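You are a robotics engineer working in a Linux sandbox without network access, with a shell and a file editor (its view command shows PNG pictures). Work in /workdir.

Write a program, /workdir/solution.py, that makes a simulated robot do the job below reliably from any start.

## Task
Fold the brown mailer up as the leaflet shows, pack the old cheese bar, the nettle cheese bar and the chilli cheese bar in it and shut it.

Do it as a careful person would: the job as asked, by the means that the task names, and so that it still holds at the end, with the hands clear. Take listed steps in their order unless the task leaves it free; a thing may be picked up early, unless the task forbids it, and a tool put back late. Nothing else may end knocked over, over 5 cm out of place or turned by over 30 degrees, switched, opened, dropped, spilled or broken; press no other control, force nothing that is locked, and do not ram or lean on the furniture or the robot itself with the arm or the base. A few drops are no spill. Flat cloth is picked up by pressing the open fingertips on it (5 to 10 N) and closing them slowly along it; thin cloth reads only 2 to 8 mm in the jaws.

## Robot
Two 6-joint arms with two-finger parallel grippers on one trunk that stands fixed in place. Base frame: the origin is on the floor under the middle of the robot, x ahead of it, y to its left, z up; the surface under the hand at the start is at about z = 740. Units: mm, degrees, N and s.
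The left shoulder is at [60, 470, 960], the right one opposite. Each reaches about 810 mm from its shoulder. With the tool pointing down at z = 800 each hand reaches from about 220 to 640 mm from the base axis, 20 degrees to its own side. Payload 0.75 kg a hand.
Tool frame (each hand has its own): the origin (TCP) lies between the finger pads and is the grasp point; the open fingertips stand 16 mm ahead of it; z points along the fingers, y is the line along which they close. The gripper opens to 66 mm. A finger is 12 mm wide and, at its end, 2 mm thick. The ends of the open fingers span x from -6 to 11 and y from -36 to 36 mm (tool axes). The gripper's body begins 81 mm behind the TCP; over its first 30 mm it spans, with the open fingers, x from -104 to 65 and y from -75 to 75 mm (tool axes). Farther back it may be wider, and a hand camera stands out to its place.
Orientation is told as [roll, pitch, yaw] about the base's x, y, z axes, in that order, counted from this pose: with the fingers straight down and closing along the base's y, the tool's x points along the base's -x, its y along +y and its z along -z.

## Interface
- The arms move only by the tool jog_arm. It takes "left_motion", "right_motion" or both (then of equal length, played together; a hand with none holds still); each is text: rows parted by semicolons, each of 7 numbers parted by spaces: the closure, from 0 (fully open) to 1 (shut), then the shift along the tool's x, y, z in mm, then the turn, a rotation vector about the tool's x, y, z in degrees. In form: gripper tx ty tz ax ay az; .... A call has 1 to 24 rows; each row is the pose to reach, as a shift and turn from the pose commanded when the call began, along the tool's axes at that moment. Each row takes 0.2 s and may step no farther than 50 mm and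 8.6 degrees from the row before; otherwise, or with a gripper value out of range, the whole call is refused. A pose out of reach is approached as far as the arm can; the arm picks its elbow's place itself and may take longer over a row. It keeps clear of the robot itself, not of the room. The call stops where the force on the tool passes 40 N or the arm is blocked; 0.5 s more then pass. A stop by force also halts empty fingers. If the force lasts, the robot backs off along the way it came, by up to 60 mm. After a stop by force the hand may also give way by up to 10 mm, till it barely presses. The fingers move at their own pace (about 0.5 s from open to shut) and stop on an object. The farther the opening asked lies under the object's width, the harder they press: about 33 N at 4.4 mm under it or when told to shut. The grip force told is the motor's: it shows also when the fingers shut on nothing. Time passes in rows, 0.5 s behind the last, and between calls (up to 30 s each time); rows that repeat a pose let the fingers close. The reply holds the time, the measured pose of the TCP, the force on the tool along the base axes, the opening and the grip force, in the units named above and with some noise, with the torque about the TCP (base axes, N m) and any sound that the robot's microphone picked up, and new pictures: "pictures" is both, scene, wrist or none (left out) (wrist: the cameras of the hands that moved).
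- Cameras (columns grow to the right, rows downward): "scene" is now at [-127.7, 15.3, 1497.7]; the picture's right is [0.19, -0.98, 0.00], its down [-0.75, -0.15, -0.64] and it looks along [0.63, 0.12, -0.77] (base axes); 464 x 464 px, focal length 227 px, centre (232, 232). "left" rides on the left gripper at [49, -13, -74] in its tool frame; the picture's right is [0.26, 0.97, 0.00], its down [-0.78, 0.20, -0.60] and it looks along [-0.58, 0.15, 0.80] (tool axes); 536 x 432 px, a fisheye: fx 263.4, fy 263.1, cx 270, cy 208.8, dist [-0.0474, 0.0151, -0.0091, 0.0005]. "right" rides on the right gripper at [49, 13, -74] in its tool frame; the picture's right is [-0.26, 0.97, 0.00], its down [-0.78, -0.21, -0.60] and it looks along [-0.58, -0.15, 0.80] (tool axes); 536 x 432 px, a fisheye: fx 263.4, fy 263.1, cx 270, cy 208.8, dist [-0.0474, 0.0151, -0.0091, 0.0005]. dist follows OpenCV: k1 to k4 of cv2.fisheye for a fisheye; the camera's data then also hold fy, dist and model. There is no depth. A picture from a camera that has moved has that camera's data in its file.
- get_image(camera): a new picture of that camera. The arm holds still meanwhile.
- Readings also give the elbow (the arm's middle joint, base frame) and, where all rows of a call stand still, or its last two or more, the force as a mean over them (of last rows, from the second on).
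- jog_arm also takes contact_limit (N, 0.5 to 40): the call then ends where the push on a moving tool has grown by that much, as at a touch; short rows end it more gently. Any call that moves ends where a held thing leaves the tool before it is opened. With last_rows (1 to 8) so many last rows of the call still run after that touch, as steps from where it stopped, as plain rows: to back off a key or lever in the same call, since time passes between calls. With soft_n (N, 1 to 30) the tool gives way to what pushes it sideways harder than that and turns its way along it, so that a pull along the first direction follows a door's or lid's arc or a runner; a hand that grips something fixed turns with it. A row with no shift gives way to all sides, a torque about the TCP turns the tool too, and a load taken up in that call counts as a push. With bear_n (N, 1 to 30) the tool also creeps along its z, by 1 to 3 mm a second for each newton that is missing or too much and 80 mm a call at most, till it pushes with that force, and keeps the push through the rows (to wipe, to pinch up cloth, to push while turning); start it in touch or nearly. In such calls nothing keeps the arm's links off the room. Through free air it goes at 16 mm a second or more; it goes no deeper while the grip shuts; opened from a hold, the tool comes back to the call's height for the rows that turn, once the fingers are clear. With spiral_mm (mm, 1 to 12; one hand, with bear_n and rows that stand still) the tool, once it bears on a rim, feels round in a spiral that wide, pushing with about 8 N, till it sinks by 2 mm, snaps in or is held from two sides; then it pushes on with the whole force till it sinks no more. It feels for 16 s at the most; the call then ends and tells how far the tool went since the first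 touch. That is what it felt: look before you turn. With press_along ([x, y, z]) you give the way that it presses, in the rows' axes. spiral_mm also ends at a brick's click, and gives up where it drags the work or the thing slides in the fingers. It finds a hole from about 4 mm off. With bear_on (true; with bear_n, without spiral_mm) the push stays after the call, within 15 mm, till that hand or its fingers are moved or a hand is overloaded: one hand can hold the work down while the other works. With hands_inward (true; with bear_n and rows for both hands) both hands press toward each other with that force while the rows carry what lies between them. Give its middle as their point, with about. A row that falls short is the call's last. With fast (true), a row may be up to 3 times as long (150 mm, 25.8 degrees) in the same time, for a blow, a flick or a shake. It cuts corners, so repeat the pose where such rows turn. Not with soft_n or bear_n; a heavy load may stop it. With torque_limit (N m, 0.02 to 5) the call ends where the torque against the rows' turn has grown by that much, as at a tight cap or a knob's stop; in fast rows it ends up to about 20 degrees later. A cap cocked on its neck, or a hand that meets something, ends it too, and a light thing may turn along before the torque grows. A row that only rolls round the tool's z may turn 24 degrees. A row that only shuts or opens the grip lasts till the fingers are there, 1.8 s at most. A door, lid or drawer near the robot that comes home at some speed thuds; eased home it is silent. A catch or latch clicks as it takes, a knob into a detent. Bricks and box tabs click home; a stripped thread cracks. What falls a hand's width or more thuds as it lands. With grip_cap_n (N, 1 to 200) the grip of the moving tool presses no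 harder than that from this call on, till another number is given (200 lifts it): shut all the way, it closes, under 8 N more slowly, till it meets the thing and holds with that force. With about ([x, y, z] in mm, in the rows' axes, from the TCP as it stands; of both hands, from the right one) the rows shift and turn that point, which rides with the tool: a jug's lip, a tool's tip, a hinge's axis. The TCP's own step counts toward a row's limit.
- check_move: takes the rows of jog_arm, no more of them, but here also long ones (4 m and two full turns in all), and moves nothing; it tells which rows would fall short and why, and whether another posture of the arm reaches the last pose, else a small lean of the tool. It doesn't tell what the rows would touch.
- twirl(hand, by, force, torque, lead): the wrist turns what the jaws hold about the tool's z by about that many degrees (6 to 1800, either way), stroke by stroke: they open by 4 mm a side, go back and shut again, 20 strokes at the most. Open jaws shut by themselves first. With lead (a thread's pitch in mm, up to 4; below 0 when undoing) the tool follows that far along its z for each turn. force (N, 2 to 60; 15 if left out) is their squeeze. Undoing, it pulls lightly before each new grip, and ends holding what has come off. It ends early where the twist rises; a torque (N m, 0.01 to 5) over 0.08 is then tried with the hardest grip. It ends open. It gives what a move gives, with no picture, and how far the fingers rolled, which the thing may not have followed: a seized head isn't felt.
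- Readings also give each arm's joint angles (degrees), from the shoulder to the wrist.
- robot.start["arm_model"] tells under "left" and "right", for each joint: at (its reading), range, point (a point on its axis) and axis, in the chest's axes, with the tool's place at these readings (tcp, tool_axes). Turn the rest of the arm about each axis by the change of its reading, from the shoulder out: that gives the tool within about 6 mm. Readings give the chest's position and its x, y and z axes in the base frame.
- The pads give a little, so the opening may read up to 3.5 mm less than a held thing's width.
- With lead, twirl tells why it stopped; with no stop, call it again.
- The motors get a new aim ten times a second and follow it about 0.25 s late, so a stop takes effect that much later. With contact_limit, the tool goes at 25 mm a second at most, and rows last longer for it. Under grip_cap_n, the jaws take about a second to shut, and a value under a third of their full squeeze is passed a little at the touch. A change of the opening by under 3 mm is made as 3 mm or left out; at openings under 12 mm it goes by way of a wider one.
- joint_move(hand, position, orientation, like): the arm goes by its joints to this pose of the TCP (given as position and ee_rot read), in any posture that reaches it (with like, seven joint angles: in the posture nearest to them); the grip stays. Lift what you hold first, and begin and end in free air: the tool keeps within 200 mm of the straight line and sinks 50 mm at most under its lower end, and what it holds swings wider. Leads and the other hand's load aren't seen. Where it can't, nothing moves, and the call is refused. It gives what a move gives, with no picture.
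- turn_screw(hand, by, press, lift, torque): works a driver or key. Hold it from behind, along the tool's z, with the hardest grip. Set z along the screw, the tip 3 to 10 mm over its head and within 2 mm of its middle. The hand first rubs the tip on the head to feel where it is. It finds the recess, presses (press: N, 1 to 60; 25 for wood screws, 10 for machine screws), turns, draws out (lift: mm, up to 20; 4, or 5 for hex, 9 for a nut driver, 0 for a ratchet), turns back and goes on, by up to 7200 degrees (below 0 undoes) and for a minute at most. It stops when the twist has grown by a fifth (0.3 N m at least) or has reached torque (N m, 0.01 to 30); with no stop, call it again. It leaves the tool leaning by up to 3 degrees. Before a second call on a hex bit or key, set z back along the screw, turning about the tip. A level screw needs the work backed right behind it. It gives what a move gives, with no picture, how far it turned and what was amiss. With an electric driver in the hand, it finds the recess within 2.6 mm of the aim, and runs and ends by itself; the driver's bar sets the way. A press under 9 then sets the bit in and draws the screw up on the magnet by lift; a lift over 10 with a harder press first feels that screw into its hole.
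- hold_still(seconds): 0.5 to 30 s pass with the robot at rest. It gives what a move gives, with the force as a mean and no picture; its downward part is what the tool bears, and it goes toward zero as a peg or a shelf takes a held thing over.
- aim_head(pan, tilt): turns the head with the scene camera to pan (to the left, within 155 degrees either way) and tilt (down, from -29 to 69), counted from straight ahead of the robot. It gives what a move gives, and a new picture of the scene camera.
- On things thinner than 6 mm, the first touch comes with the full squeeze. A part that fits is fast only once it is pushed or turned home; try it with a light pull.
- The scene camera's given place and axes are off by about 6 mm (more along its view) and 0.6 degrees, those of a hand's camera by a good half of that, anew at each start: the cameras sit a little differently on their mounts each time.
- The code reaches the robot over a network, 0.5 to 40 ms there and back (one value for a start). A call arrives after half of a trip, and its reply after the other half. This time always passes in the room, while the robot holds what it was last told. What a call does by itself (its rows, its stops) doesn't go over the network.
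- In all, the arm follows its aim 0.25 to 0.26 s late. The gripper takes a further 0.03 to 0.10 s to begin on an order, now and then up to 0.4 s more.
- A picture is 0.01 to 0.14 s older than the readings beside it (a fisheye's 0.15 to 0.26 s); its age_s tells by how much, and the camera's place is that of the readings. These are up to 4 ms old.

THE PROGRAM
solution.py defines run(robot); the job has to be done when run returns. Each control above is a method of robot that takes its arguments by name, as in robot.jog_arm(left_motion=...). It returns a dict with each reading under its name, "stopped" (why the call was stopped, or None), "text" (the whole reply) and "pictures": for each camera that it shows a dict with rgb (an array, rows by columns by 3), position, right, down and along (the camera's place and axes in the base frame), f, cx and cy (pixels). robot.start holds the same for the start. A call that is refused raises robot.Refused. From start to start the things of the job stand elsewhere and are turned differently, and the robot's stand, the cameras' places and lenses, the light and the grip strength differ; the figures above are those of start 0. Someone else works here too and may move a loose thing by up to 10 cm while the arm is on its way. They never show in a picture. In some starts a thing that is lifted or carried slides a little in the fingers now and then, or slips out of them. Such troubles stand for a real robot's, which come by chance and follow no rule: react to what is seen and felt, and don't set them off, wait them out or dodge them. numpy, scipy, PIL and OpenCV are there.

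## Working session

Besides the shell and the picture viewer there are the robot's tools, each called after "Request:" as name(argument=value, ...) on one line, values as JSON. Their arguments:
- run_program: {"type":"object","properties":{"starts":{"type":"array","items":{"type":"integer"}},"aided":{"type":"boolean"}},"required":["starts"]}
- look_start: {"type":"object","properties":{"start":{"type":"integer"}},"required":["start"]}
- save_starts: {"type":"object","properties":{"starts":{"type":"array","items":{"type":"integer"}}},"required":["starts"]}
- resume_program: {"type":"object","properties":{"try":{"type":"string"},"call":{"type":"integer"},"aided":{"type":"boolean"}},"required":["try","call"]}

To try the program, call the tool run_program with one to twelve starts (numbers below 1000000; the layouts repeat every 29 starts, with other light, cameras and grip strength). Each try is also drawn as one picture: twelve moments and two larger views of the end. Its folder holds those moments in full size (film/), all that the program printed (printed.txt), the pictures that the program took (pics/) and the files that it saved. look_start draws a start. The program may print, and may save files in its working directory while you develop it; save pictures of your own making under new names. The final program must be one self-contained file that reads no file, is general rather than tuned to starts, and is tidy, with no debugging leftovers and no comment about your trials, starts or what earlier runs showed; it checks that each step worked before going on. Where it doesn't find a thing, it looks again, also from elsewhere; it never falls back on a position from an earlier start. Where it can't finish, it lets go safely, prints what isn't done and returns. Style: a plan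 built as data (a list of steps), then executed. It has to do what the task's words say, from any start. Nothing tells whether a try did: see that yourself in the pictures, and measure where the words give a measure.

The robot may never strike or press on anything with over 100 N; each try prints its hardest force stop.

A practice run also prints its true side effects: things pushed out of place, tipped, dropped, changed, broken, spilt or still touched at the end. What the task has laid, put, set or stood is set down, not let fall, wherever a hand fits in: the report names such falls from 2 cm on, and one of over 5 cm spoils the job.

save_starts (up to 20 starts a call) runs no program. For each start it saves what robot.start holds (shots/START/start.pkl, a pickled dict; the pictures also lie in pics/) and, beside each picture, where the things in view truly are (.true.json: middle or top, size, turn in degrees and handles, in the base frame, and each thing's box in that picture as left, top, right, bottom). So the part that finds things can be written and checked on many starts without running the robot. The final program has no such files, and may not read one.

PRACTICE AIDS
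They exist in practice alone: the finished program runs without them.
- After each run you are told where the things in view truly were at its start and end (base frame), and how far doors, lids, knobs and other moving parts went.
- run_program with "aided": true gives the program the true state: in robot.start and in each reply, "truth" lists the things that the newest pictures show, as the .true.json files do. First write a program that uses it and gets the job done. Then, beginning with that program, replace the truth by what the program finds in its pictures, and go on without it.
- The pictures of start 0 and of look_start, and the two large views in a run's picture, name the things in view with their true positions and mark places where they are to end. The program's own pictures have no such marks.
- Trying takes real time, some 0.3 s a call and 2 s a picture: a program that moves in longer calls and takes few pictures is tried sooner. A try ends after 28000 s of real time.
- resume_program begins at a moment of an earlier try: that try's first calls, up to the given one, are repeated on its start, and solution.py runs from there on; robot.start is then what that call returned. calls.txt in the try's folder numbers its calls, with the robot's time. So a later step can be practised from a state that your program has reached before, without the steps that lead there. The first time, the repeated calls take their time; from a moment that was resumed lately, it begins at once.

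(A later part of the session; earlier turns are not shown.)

```bash
cd /workdir && cat src/a_geom.py && cat b.sh
```

```text
"""Fold a flat mailer blank into a box, pack three cheese bars in it and shut it.

Units are mm, degrees, N and s.  The mailer's frame has its origin on the table under the middle of
the floor panel, X toward the lid and Y to the left.  Steps are written for the left hand ("near")
working on the left side with the right hand ("far") helping, and are mirrored for the other side.
"""
from dataclasses import dataclass, field

import cv2
import numpy as np
from scipy.ndimage import map_coordinates
from scipy.optimize import least_squares
from scipy.spatial.transform import Rotation


class Trouble(Exception):
    """A step did not go as it should."""


# ---------------------------------------------------------------- geometry

def vec(*values):
    return np.array(values, float)


def unit(v):
    return np.asarray(v, float) / np.linalg.norm(v)


def cos(angle):
    return np.cos(np.radians(angle))


def sin(angle):
    return np.sin(np.radians(angle))


def wrap(angle, period=360):
    return (angle + period / 2) % period - period / 2


def rot(x, y, z):
    """The matrix of a rotation vector."""
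    return cv2.Rodrigues(np.radians(vec(x, y, z)))[0]


def rotvec(matrix):
    return Rotation.from_matrix(matrix).as_rotvec(degrees=True)


def aimed(z, x):
    """Tool axes with the fingers along z and the tool's x as near to x as it can be."""
    z = unit(z)
    x = unit(x - z * np.dot(x, z))
    return np.column_stack([x, np.cross(z, x), z])


DOWN = np.diag([-1.0, 1.0, -1.0])


def leaning(toward, by, yaw=0):
    """Tool axes: pointing down and yawed, then with the wrist leant toward an azimuth."""
    return rot(-by * sin(toward), by * cos(toward), 0) @ rot(0, 0, yaw) @ DOWN


# ---------------------------------------------------------------- arm kinematics

SHOULDER = {1: vec(60, 470, 960), -1: vec(60, -470, 960)}
UPPER_ARM, FOREARM, HAND, ELBOW_BEND = 305.85, 300.0, 199.7, 11.227
JOINT_LOW = vec(-175, -104, -1, 2, -175, -105, -175)
JOINT_HIGH = vec(175, 70, 1, 178, 175, 126, 175)
JOINT_STIFFNESS = vec(70, 255, np.inf, 235, 85, 88, 12)     # N m per radian
JOINT_PLAY = vec(0.14, 0.63, 0, 0.45, 0.3, 0.3, 0.2)        # how far friction holds a joint back


def chain(side, q):
    """The TCP, the tool's axes, and each joint's axis and a point on it."""
    turret = rot(0, 0, -side * q[0])
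    elbow = SHOULDER[side] + UPPER_ARM * (turret @ rot(0, q[1] + ELBOW_BEND, 0))[:, 2]
    forearm = turret @ rot(0, q[1] + q[3], 0)
    wrist = elbow + FOREARM * forearm[:, 2]
    rolled = forearm @ rot(0, 0, -side * q[4])
    tool = rolled @ rot(0, q[5], 0) @ rot(0, 0, -side * q[6])
    axes = np.array([-side * turret[:, 2], turret[:, 1], np.zeros(3), turret[:, 1],
                     -side * forearm[:, 2], rolled[:, 1], -side * tool[:, 2]])
    points = np.array([SHOULDER[side]] * 3 + [elbow] + [wrist] * 3)
    return wrist + HAND * tool[:, 2], tool, axes, points


def postures(side, tcp, tool):
    """Both sets of joint angles for a pose (wrist bent either way); none if it is out of reach."""
    span = tcp - HAND * tool[:, 2] - SHOULDER[side]
    length = np.linalg.norm(span)
    if length > UPPER_ARM + FOREARM - 0.5:
        return []
    turret = np.degrees(np.arctan2(span[1], span[0]))
    elbow = np.degrees(np.arccos((length ** 2 - UPPER_ARM ** 2 - FOREARM ** 2) / (2 * UPPER_ARM * FOREARM)))
    lift = np.degrees(np.arctan2(np.hypot(*span[:2]), span[2])
                      - np.arccos((UPPER_ARM ** 2 + length ** 2 - FOREARM ** 2) / (2 * UPPER_ARM * length)))
    forearm = rot(0, 0, turret) @ rot(0, lift + elbow, 0)
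    a, b, c = Rotation.from_matrix(forearm.T @ tool).as_euler('ZYZ', degrees=True)
    arm = [-side * turret, lift - ELBOW_BEND, 0, elbow + ELBOW_BEND]
    return [vec(*arm, -side * a, b, -side * c), vec(*arm, wrap(180 - side * a), -b, wrap(180 - side * c))]


def nearest(options, q):
    return min(options, key=lambda option: np.abs(wrap(option - q)).sum())


def room(q):
    """How far the joints stay from their limits."""
    return np.delete(np.minimum(q - JOINT_LOW, JOINT_HIGH - q), 2).min()


def deflection(side, q, tip, push):
    """How far the joints give under the arm's weight and while the fingertip pushes with a force."""
    tcp, tool, axes, points = chain(side, q)
    drop = np.cross(axes, tcp - points)[:, 2] / 1000
    weight = vec(0, 0.15, 0, 0.35, 0, 0, 0) - vec(0, 1.9, 0, 0, 3.5, 1.3, 0) * drop
    torque = np.cross(axes, tcp + tool @ tip - points) @ push / 1000
    return weight - np.degrees(torque / JOINT_STIFFNESS)


#!/bin/bash
# b.sh exp.py -> solution.py
cd /workdir/src; cat a_geom.py b_motion.py c_model.py $(ls d_*.py e_*.py 2>/dev/null) dev.py "$@" > ../solution.py
```

```bash
cd /workdir && cat src/b_motion.py && cat src/c_model.py
```

```text
# ---------------------------------------------------------------- moving the hands

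TABLE = 740.0
OPEN = 66.0
ROW_TIME = 0.2
ASIDE = (12, -22, 0, 135)   # shoulder and elbow angles at which the wrist has room to turn over


def fingertip(finger, gap):
    """The end of the finger on the tool's +y or -y side (0: between them), in tool axes."""
    return vec(4.5, finger * gap / 2, 16)


@dataclass
class Way:
    """A way point of one fingertip.  What is left out stays as it is."""
    at: object = None       # where the fingertip goes
    by: object = None       # or how far it shifts
    turn: object = None     # the tool's axes
    finger: object = None   # which fingertip is meant
    gap: object = None      # the opening of the fingers
    grip: object = None     # the opening asked for, where a held thing keeps them from it
    push: object = None     # the force that the fingertip is to exert
    place: object = None    # the frame's place, where the mailer is being slid along
    speed: float = 80.0
    time: float = ROW_TIME


@dataclass
class Aim:
    """What a hand is trying to do, in base axes."""
    tcp: np.ndarray
    tool: np.ndarray
    finger: int = 0
    gap: float = OPEN
    grip: float = OPEN
    push: np.ndarray = field(default_factory=lambda: np.zeros(3))

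    @property
    def tip(self):
        return self.tcp + self.tool @ fingertip(self.finger, self.gap)


class Hand:
    """One arm, with what is known of its errors."""

    def __init__(self, name, reply):
        self.name = name
        self.side = 1 if name == 'left' else -1
        self.errors = np.zeros(17)
        self.settle(reply)

    def true_pose(self, q, errors=None):
        """Where the tool really is at these joint readings."""
        e = self.errors if errors is None else errors
        tcp, tool = chain(self.side, q + np.insert(e[6:12], 2, 0))[:2]
        base, shoulder = rot(*e[3:6]), SHOULDER[self.side]
        return shoulder + e[:3] + base @ (tcp + tool @ e[12:15] - shoulder), base @ tool @ rot(*e[15:17], 0)

    def readings_for(self, tcp, tool):
        """The joint readings at which the tool really has this pose."""
        e = self.errors
        base, shoulder = rot(*e[3:6]), SHOULDER[self.side]
        tool = base.T @ tool @ rot(*e[15:17], 0).T
        tcp = shoulder + base.T @ (tcp - e[:3] - shoulder) - tool @ e[12:15]
        return [wrap(q - np.insert(e[6:12], 2, 0)) for q in postures(self.side, tcp, tool)]

    def joints(self, reply):
        """The joint readings of a reply, made exact with the finer reading of the pose."""
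        rough = vec(*reply[self.name + '_joint angles'])
        tool = Rotation.from_euler('xyz', reply[self.name + '_ee_rot'], degrees=True).as_matrix() @ DOWN
        exact = nearest(postures(self.side, vec(*reply[self.name + '_position']), tool) or [rough], rough)
        return exact if np.abs(exact - rough).max() < 1 else rough

    def settle(self, reply):
        """Take the measured pose as the commanded one, as the robot does after a stop."""
        self.q = self.joints(reply)
        self.slack = np.zeros(7)
        self.command = chain(self.side, self.q)[:2]
        gap = float(np.clip(reply[self.name + '_opening'], 0, OPEN))
        self.aim = Aim(*self.true_pose(self.q), gap=gap, grip=gap)

    def follow(self, aim):
        """The pose to command next so that the soft arm ends up where it is aimed."""
        options = self.readings_for(aim.tcp, aim.tool)
        if not options:
            raise Trouble(f'the {self.name} hand cannot reach')
        q = nearest(options, self.q)
        if room(q) < 0 or np.abs(q - self.q).max() > 120:
            raise Trouble(f'the {self.name} arm would meet a joint limit')
        self.slack = np.clip(self.slack + (q - self.q) / 0.1, -1, 1)
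        self.q, self.aim = q, aim
        give = deflection(self.side, q, fingertip(aim.finger, aim.gap), aim.push)
        return chain(self.side, q - give + JOINT_PLAY * self.slack)[:2]


class Rig:
    """Both hands, moved in a frame on the table that may be mirrored."""

    def __init__(self, robot):
        self.robot = robot
        self.reply = robot.start
        self.hands = {1: Hand('left', self.reply), -1: Hand('right', self.reply)}
        self.sounds = []
        self.use((0, 0, 0), 1)

    def use(self, place, side):
        """Work in the frame at (x, y, yaw), with the hand of that side as the near one."""
        self.side = side
        self.mirror = np.diag([1.0, side, 1.0])
        self.origin, self.axes = self.frame(place)
        self.near, self.far = self.hands[side], self.hands[-side]

    def frame(self, place):
        return vec(place[0], place[1], TABLE), rot(0, 0, place[2]) @ self.mirror

    def target(self, aim, way):
        """The aim that a way point sets, coming from the given one."""
        origin, axes = (self.origin, self.axes) if way.place is None else self.frame(way.place)
        finger = aim.finger if way.finger is None else way.finger * self.side
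        tool = aim.tool if way.turn is None else axes @ way.turn @ self.mirror
        gap = aim.gap if way.gap is None else way.gap
        grip = way.grip if way.grip is not None else aim.grip if way.gap is None else gap
        push = aim.push if way.push is None else axes @ way.push
        tip = aim.tcp + aim.tool @ fingertip(finger, aim.gap) if way.at is None else origin + axes @ way.at
        if way.by is not None:
            tip = tip + axes @ way.by
        return Aim(tip - tool @ fingertip(finger, gap), tool, finger, gap, grip, push)

    def path(self, aim, ways):
        """The aims, one a row, that lead through the way points."""
        aims = []
        for way in ways:
            end = self.target(aim, way)
            start = aim.tcp + aim.tool @ fingertip(end.finger, aim.gap)
            turn = rotvec(aim.tool.T @ end.tool)
            time = max(way.time, np.linalg.norm(turn) / 33,
                       np.linalg.norm(end.tip - start) / way.speed + np.linalg.norm(end.push - aim.push) / 60)
            for t in np.linspace(0, 1, int(np.ceil(time / ROW_TIME - 1e-6)) + 1)[1:]:
                tool = aim.tool @ rot(*turn * t)
                gap = aim.gap + t * (end.gap - aim.gap)
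                tcp = start + t * (end.tip - start) - tool @ fingertip(end.finger, gap)
                aims.append(Aim(tcp, tool, end.finger, gap, aim.grip + t * (end.grip - aim.grip),
                                aim.push + t * (end.push - aim.push)))
            aim = end
        return aims

    def hear(self, reply):
        self.reply = reply
        if reply.get('sound'):
            self.sounds.append(str(reply['sound']))
        return reply

    def move(self, near=(), far=(), **options):
        """Take the hands through their way points at the same time."""
        paths = {hand: self.path(hand.aim, ways) for hand, ways in ((self.near, near), (self.far, far)) if ways}
        count = max(map(len, paths.values()))
        rows = {hand: [(aim.grip, *hand.follow(aim)) for aim in aims + aims[-1:] * (count - len(aims))]
                for hand, aims in paths.items()}
        for first in range(0, count, 24):
            motions = {}
            for hand in rows:
                tcp, tool = hand.command
                part = rows[hand][first:first + 24]
                numbers = [(1 - grip / OPEN, *tool.T @ (p - tcp), *rotvec(tool.T @ r)) for grip, p, r in part]
                motions[hand.name + '_motion'] = ';'.join(' '.join(f'{x:.3f}' for x in row) for row in numbers)
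                hand.command = part[-1][1:]
            if self.hear(self.robot.jog_arm(**motions, **options))['stopped']:
                for hand in rows:
                    hand.settle(self.reply)
                raise Trouble(self.reply['stopped'])

    def jump(self, hand, way, then=()):
        """Go through free air by the joints, in the posture that best suits the way points to come."""
        aim = self.target(hand.aim, way)
        aim.gap, aim.grip, aim.push = hand.aim.gap, hand.aim.grip, np.zeros(3)
        q = self.posture(hand, [aim] + self.path(aim, then))
        if q is None:
            raise Trouble(f'the {hand.name} hand cannot reach')
        if q[5] * hand.q[5] < 0 and np.abs(q - hand.q).max() > 20:
            self.swing(hand, vec(*ASIDE, (q[4] + hand.q[4]) / 2, np.sign(q[5]) * 8, (q[6] + hand.q[6]) / 2))
        self.swing(hand, q)
        hand.aim = aim

    def swing(self, hand, q, splits=3):
        """Go straight to these joint readings, in shorter legs if the robot asks for that."""
        goal = q - deflection(hand.side, q, np.zeros(3), np.zeros(3))
        tcp, tool = chain(hand.side, goal)[:2]
        angles = Rotation.from_matrix(tool @ DOWN).as_euler('xyz', degrees=True)
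        try:
            self.hear(self.robot.joint_move(hand=hand.name, position=tcp.tolist(), orientation=angles.tolist(),
                                            like=goal.tolist()))
        except self.robot.Refused as refusal:
            if not splits:
                raise Trouble(f'the {hand.name} arm found no way: {refusal}')
            self.swing(hand, (hand.q + q) / 2, splits - 1)
            return self.swing(hand, q, splits - 1)
        if self.reply['stopped']:
            hand.settle(self.reply)
            raise Trouble(self.reply['stopped'])
        hand.q, hand.command, hand.slack = q, (tcp, tool), np.zeros(7)
        hand.aim = Aim(*hand.true_pose(q), gap=hand.aim.gap, grip=hand.aim.grip)

    @staticmethod
    def posture(hand, aims):
        """Joint readings for the first aim from which all of them can be followed, or None."""
        options = [hand.readings_for(aim.tcp, aim.tool) for aim in aims]
        if not all(options):
            return None
        for start in sorted(options[0], key=lambda q: np.abs(q - hand.q).max()):
            track = [start]
            for choice in options[1:]:
                track.append(track[-1] + wrap(nearest(choice, track[-1]) - track[-1]))
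            if min(map(room, track)) > 3:
                return start
        return None

    def wait(self, seconds):
        self.hear(self.robot.hold_still(seconds=seconds))

    def opening(self, hand):
        return self.reply[hand.name + '_opening']

    def tip(self, hand):
        """Where the fingertip that is being moved has got to."""
        tcp, tool = hand.true_pose(hand.joints(self.reply))
        return self.axes.T @ (tcp + tool @ fingertip(hand.aim.finger, self.opening(hand)) - self.origin)


# ---------------------------------------------------------------- the mailer

CARD = 3.0
WALL_X, LID_X, TUCK_X = 59.0, 118.2, 232.7
EAR_Y, OUTER_Y, TOP_Y, INNER_Y, WING_Y = 100.0, 103.3, 162.3, 169.1, 92.0


@dataclass
class Panel:
    parent: object
    hinge: np.ndarray       # a point of the crease in the flat blank
    axis: np.ndarray        # folding up turns the panel about this
    outline: np.ndarray     # corners in the flat blank


def build_panels():
    """The panels of the blank by name; those of one side are named (part, side)."""
    def panel(parent, x, y, axis, outline):
        return Panel(parent, vec(x, y, CARD / 2), vec(*axis), np.array(outline, float))

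    def both_halves(half):
        return half + [(x, -y) for x, y in reversed(half)]

    ear = [(62.5, 100), (117, 100), (115, 130), (101, 156), (67, 156), (63, 152)]
    wing = [(122, 92), (227.4, 92), (209.5, 142), (170, 142), (160, 137), (150, 131), (141, 124), (133, 116.5),
            (127, 108.5), (123.5, 101)]
    tuck = [(TUCK_X, 87.5), (266, 87.5), (273.5, 86), (280, 82), (284, 75.5), (285.5, 68)]
    panels = {
        'floor': panel(None, 0, 0, (0, 0, 0), both_halves([(-WALL_X, OUTER_Y), (WALL_X, OUTER_Y)])),
        'front': panel('floor', -WALL_X, 0, (0, 1, 0), both_halves([(-WALL_X, EAR_Y), (-119, EAR_Y), (-119, 12), (-109, 4)])),
        'back': panel('floor', WALL_X, 0, (0, -1, 0), both_halves([(WALL_X, EAR_Y), (LID_X, EAR_Y)])),
        'lid': panel('back', LID_X, 0, (0, -1, 0), both_halves([(LID_X, WING_Y), (TUCK_X, WING_Y)])),
        'tuck': panel('lid', TUCK_X, 0, (0, -1, 0), both_halves(tuck)),
    }
    for side in (1, -1):
        for name, parent, y, outline in (
                ('front ear', 'front', EAR_Y, [(-x, y) for x, y in ear]),
                ('back ear', 'back', EAR_Y, ear),
                ('wing', 'lid', WING_Y, wing),
                ('outer', 'floor', OUTER_Y, [(-61, OUTER_Y), (61, OUTER_Y), (61, TOP_Y), (-61, TOP_Y)]),
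                ('top', ('outer', side), TOP_Y, [(-58, TOP_Y), (58, TOP_Y), (58, INNER_Y), (-58, INNER_Y)]),
                ('inner', ('top', side), INNER_Y, [(-58, INNER_Y), (58, INNER_Y), (54.5, 227.6), (-54.5, 227.6)])):
            panels[name, side] = panel(parent, 0, side * y, (side, 0, 0), [(x, side * y) for x, y in outline])
    return panels


PANELS = build_panels()


def folded(angles):
    """For each panel the rotation and shift that take it from the flat blank to its folded place."""
    poses = {None: (np.eye(3), np.zeros(3))}
    for name, panel in PANELS.items():
        turn, shift = poses[panel.parent]
        bend = rot(*panel.axis * angles.get(name, 0))
        poses[name] = (turn @ bend, shift + turn @ (panel.hinge - bend @ panel.hinge))
    return poses


def on(name, angles, x, y, z=CARD / 2):
    """Where a point of the flat blank is when the creases have these angles."""
    turn, shift = folded(angles)[name]
    return turn @ vec(x, y, z) + shift
```

```bash
cd /workdir && cat src/e_fold.py && cat src/dev.py && cat src/x1.py
```

```text
# ---------------------------------------------------------------- folding

def ready(rig, hand, turn, then=(), x=-30):
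    """Turn a hand the way it is needed, out on its own side where there is room for that."""
    rig.jump(hand, Way(at=(x, 270 if hand is rig.near else -270, 120), turn=turn, finger=0), then)


def hold_floor(rig, x, y, turn=leaning(-90, 30, 90), gap=30, force=24):
    """Bring the far hand over the floor panel, and return the way points that press on it."""
    spot = vec(x, y, CARD)
    ready(rig, rig.far, turn)
    return [Way(at=spot + (-12, -30, 90), gap=gap, speed=150), Way(at=spot + (0, 0, 9), speed=120), Way(at=spot, speed=25),
            Way(push=(0, 0, -force))]


def let_floor_go():
    return [Way(push=(0, 0, 0)), Way(by=(0, -4, 15)), Way(by=(-12, -26, 75), speed=150),
            Way(at=(-30, -270, 120), speed=150)]


def pinch_up(rig, crease, toward, yaw, length, angle=34):
    """Raise a flat flap a little: one finger presses on its crease, the other takes its edge along."""
    outward = vec(cos(toward), sin(toward), 0)
    spot = vec(*crease, CARD) - 2.5 * outward
    finger = -1 if cos(yaw + 90 - toward) > 0 else 1
    ready(rig, rig.near, leaning(toward, 2, yaw), [Way(at=spot, turn=leaning(toward, -angle, yaw), finger=finger)])
    rig.move([Way(at=spot + (0, 0, 75), finger=finger, gap=OPEN, speed=150), Way(at=spot + (0, 0, 7), speed=120),
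              Way(at=spot, speed=20), Way(push=(0, 0, -18), time=0.4)])
    rig.move([Way(gap=length, grip=0, time=1.0), Way(time=0.6)], grip_cap_n=6)
    say(rig, 'pinch')
    rig.move([Way(turn=leaning(toward, -angle, yaw)), Way(time=1.0)])
    say(rig, 'lifted')
    rig.move([Way(gap=OPEN, time=0.4), Way(time=0.2), Way(push=(0, 0, 0)), Way(by=(0, 0, 25))], grip_cap_n=200)


def ear_grip(wall, ear, slant):
    """Tool axes with the pads flat on the left back ear and the fingers slanting toward its lower edge."""
    turn = folded({'back': wall, ('back ear', 1): ear})['back ear', 1][0]
    return turn @ aimed(vec(-sin(slant), -cos(slant), 0), vec(-cos(slant), sin(slant), 0))


def on_ear(wall, ear, z=CARD / 2):
    return on(('back ear', 1), {'back': wall, ('back ear', 1): ear}, 87, 126, z)


def slide(rig, start, goal):
    """Drag the flat blank over the table with a fingertip on each back ear."""
    ways = {}
    for hand, sign in ((rig.near, 1), (rig.far, -1)):
        spot, turn = vec(85, sign * 120, CARD), leaning(sign * 115, 25, sign * 30)
        (origin, axes), (new_origin, new_axes) = rig.frame(start), rig.frame(goal)
        shift = axes.T @ (new_origin + new_axes @ spot - origin) - spot
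        push = 8 * shift / max(np.linalg.norm(shift), 10) + (0, 0, -13)
        rig.jump(hand, Way(at=spot + (0, sign * 20, 70), turn=turn, finger=0))
        ways[sign] = [Way(at=spot + (0, 0, 8), gap=0, time=0.8), Way(at=spot, time=0.4), Way(push=(0, 0, -13), time=0.4),
                      Way(push=push), Way(at=spot, turn=turn, place=goal, time=0.6 + np.abs(goal - start).max() / 50),
                      Way(time=0.4), Way(push=(0, 0, 0), time=0.6), Way(by=(0, sign * 30, 70), gap=OPEN, time=0.6)]
    rig.move(ways[1], ways[-1])
    say(rig, 'slid')


def raise_back(rig, goal):
    slant = 40

    def roll(wall, ear, press, **more):
        return Way(at=on_ear(wall, ear), turn=ear_grip(wall, ear, slant), finger=0, push=(0, 0, -press), **more)

    pinch_up(rig, (87, EAR_Y), 90, 0, 55)
    rig.move([Way(by=(0, 60, 80), speed=150)])
    scoop = [Way(at=(94, 114, 4), speed=50), Way(at=on_ear(0, 48, -0.5), turn=ear_grip(0, 48, slant))]
    up = [roll(25, 36, 0), roll(50, 12, 2), roll(72, -12, 3), roll(76, -5, 2)]
    rig.jump(rig.near, Way(at=(96, 175, 60), turn=ear_grip(0, 40, 0), finger=1), scoop + up + [roll(140, -6, 0, place=goal)])
    rig.move([Way(at=(96, 168, 12)), Way(at=(96, 162, 4), speed=40)], hold_floor(rig, -20, 0, gap=36))
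    rig.move(scoop + [Way(gap=CARD, grip=0, time=1.2), Way(time=0.2)])
    say(rig, 'clamped')
    rig.move(up)
    say(rig, 'up')
    drag = unit(rig.axes.T @ vec(*goal[:2] - rig.origin[:2], 0)) * 9 + (0, 0, -11)
    rig.move([Way(time=0.6), roll(76, -5, 2, place=goal, time=2.4), Way(time=0.6)],
             [Way(push=drag, time=0.6), Way(at=(-20, 0, CARD), turn=leaning(-90, 30, 90), place=goal, time=2.4),
              Way(push=(0, 0, -10), time=0.6)])
    rig.use(goal, rig.side)
    say(rig, 'moved')
    rig.move(far=let_floor_go())
    say(rig, 'free')
    rig.move([roll(wall, -5, (wall - 100) / 10) for wall in (100, 120, 130, 140)])
    rig.wait(9)
    say(rig, 'dwell')
    rig.move([roll(wall, -3, 0) for wall in (125, 110, 93)])
    say(rig, 'back')
    rig.move([Way(gap=30, time=1.0), Way(by=-60 * ear_grip(90, 0, slant)[:, 2]), Way(by=(0, 40, 50))], pictures='both')
    say(rig, 'off')


def raise_front(rig):
    def hook(wall, force=0, off=0):
        turn = rot(-min(25, wall / 3), 0, 0) @ leaning(180, 12, 90)
        edge = on('front', {'front': wall}, -119, 35, -off) + 10 * turn[:, 2]
        face = on('front', {'front': wall}, -WALL_X - 49, 35, -off)
        return Way(at=edge if wall < 75 else face, turn=turn, finger=1, gap=np.interp(wall, (75, 120), (OPEN, 45)),
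                   push=force * vec(sin(wall), 0, cos(wall)), speed=50)

    pinch_up(rig, (-WALL_X, 35), 180, 90, 60, angle=29)
    start = hook(12)
    rig.move([Way(at=start.at + (-12, 0, 25), turn=start.turn, finger=1)])
    rig.move([Way(at=(start.at[0] - 9, 35, 2.5), speed=40)], hold_floor(rig, 28, -36, leaning(-149, 22, 180), 0))
    say(rig, 'held', rig.far)
    rig.move([Way(at=(start.at[0], 35, 2.5), speed=25)] + [hook(wall, wall / 24) for wall in (20, 30, 45, 60)])
    say(rig, 'w60')
    rig.move([hook(wall, wall / 24) for wall in (74, 90, 105, 120, 135, 146)])
    say(rig, 'over')
    rig.wait(9)
    say(rig, 'dwell')
    rig.move([hook(wall, (wall - 85) / 12) for wall in (130, 115, 100, 85)] + [hook(85, 0, 10)])
    say(rig, 'back')
    rig.move([Way(by=(-10, 20, 60)), Way(by=(0, 120, 30), speed=150)], let_floor_go(), pictures='both')
    say(rig, 'off')


def fold_ear(rig, wall, wall_angle, over=152):
    sign = 1 if wall == 'back' else -1

    def poke(ear, force=0):
        if wall == 'back':
            toward, lean = np.interp(ear, (30, 155), (90, 122)), np.interp(ear, (30, 155), (48, 42))
        else:
            toward, lean = np.interp(ear, (90, 155), (90, 72)), 28
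        angles = {wall: wall_angle, (wall + ear_, 1): ear}
        spot = on((wall + ear_, 1), angles, sign * (WALL_X + 19), EAR_Y + 40, -3)
        return Way(at=spot, turn=leaning(toward, lean, toward), finger=0, gap=0, speed=60,
                   push=force * folded(angles)[wall + ear_, 1][0][:, 2])

    ear_ = ' ear'
    start = poke(-22)
    sweep = [poke(ear, ear / 70) for ear in np.linspace(0, over, 9)]
    ready(rig, rig.near, start.turn, sweep, x=start.at[0])
    rig.move([Way(at=start.at + (0, 40, 30), gap=0, speed=150), start] + sweep)
    say(rig, 'over')
    rig.wait(8)
    rig.move([poke(ear) for ear in (130, 110, 90, 72)] + [Way(by=(0, 80, 75), speed=120)])
    say(rig, 'off')


# ---- development aids
import pickle, sys
np.set_printoptions(precision=1, suppress=True, linewidth=200)
TN={'front wall':'front','back wall':'back','lid':'lid','tuck':'tuck','tuck flap':'tuck','lid tuck':'tuck'}
for _s,_n in ((1,'left'),(-1,'right')):
    for _a,_b in (('front ear','front ear'),('back ear','back ear'),('lid wing','wing'),('outer wall','outer'),('wall top','top'),('inner wall','inner')): TN[_n+' '+_a]=(_b,_s)
def things(r):
    t=r.get('truth',[]); return t.get('things',[]) if isinstance(t,dict) else t
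def short(k): return k[0] if isinstance(k,str) else 'LR'[k[1]<0]+''.join(w[0] for w in k[0].split())
def truth_state(r):
    place=None; ang={}
    for t in things(r):
        if t['name']=='brown mailer': place=(t['centre'][0],t['centre'][1],t['yaw']+90,t['centre'][2],t['tilt'])
        elif 'now' in t: ang[TN.get(t['name'][13:],t['name'])]=t['now']
    return place,ang
def truth(r):
    p,a=truth_state(r)
    return ('M%d,%d y%d z%d t%d '%p if p else '')+' '.join(sorted('%s=%.0f'%(short(k),v) for k,v in a.items() if abs(v)>1.5))
def say(rig,tag,hand=None):
    hand=hand or rig.near; want=rig.axes.T@(hand.aim.tip-rig.origin)
    print('%.0f'%rig.reply['time_s'],tag,hand.name[0],want.round(),'err',(rig.tip(hand)-want).round(),'F',(rig.axes.T@rig.reply[hand.name+'_wrist_force']).round(),'op',rig.opening(hand),'|',truth(rig.reply),*rig.sounds); rig.sounds.clear()
def load_cal(rig,start):
    for h in rig.hands.values():
        h.errors=np.array(CAL[start][h.name][:17]); h.settle(rig.reply)
def resync(rig,up=0):
    for h in rig.hands.values():
        rig.jump(h,Way(by=(0,0,up)))
CAL={0: {'left': [4.4, 2.643, 2.583, -0.138, 0.531, 0.221, -0.452, -0.331, 0.334, 1.763, 0.679, -0.225, -0.948, 0.254, 0.249, 0.119, 0.012, -0.875, 0.319, 6.774, -0.062, -0.026, -0.319], 'right': [-0.889, 0.668, 3.574, -0.301, 0.269, 0.252, 0.514, 0.008, 0.061, -1.721, -1.622, 1.266, -0.775, 0.254, -0.487, 0.071, 0.003, 3.469, 2.195, -1.043, 0.025, -0.082, 0.269]}, 19: {'left': [-1.367, -0.338, 2.196, -0.058, 0.414, 0.055, -0.112, 0.173, -0.43, 0.436, -0.444, 5.434, -0.72, 0.261, -0.512, 0.133, 0.18, 0.148, -1.1, -1.126, 0.008, 0.157, -0.114], 'right': [8.313, -1.715, 2.891, -0.13, 1.053, -0.004, -0.009, -0.804, -0.114, 0.097, 2.141, -0.525, -0.991, 0.021, 0.122, -0.025, -0.344, -1.521, 2.411, -4.498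, -0.034, -0.108, 0.086]}}
for _s in CAL.values():
    for _v in _s.values(): _v[2]-=3
np.set_printoptions(suppress=True)
def begin(robot,start,side=1,place=None,angles=None):
    rig=Rig(robot); load_cal(rig,start)
    if place is None:
        place=truth_state(robot.start)[0][:3]
    rig.use(place,side); rig.place=vec(*place)
    if robot.start.get('fake'): FAKE.place=place; FAKE.angles=angles or {}
    return rig
def run(robot):
    rig=begin(robot,19,place=(369,12,-5),angles={'back':80})
    if not robot.start.get('fake'): resync(rig)
    else:
        rig.jump(rig.near,Way(at=(72,212,117),turn=ear_grip(80,0,40))); rig.jump(rig.far,Way(at=(-20,-280,130),turn=leaning(-90,30,90))); say(rig,'x')
    raise_front(rig)
    if robot.start.get('fake'): FAKE.angles['front']=85; a=FAKE.angles
    else: p,a=truth_state(rig.reply); rig.use(p[:3],1)
    rig.move(far=hold_floor(rig,-13,0))
    fold_ear(rig,'back',a.get('back',77)); fold_ear(rig,'front',a.get('front',83))
    rig.move(far=let_floor_go(),pictures='both'); say(rig,'end')
```

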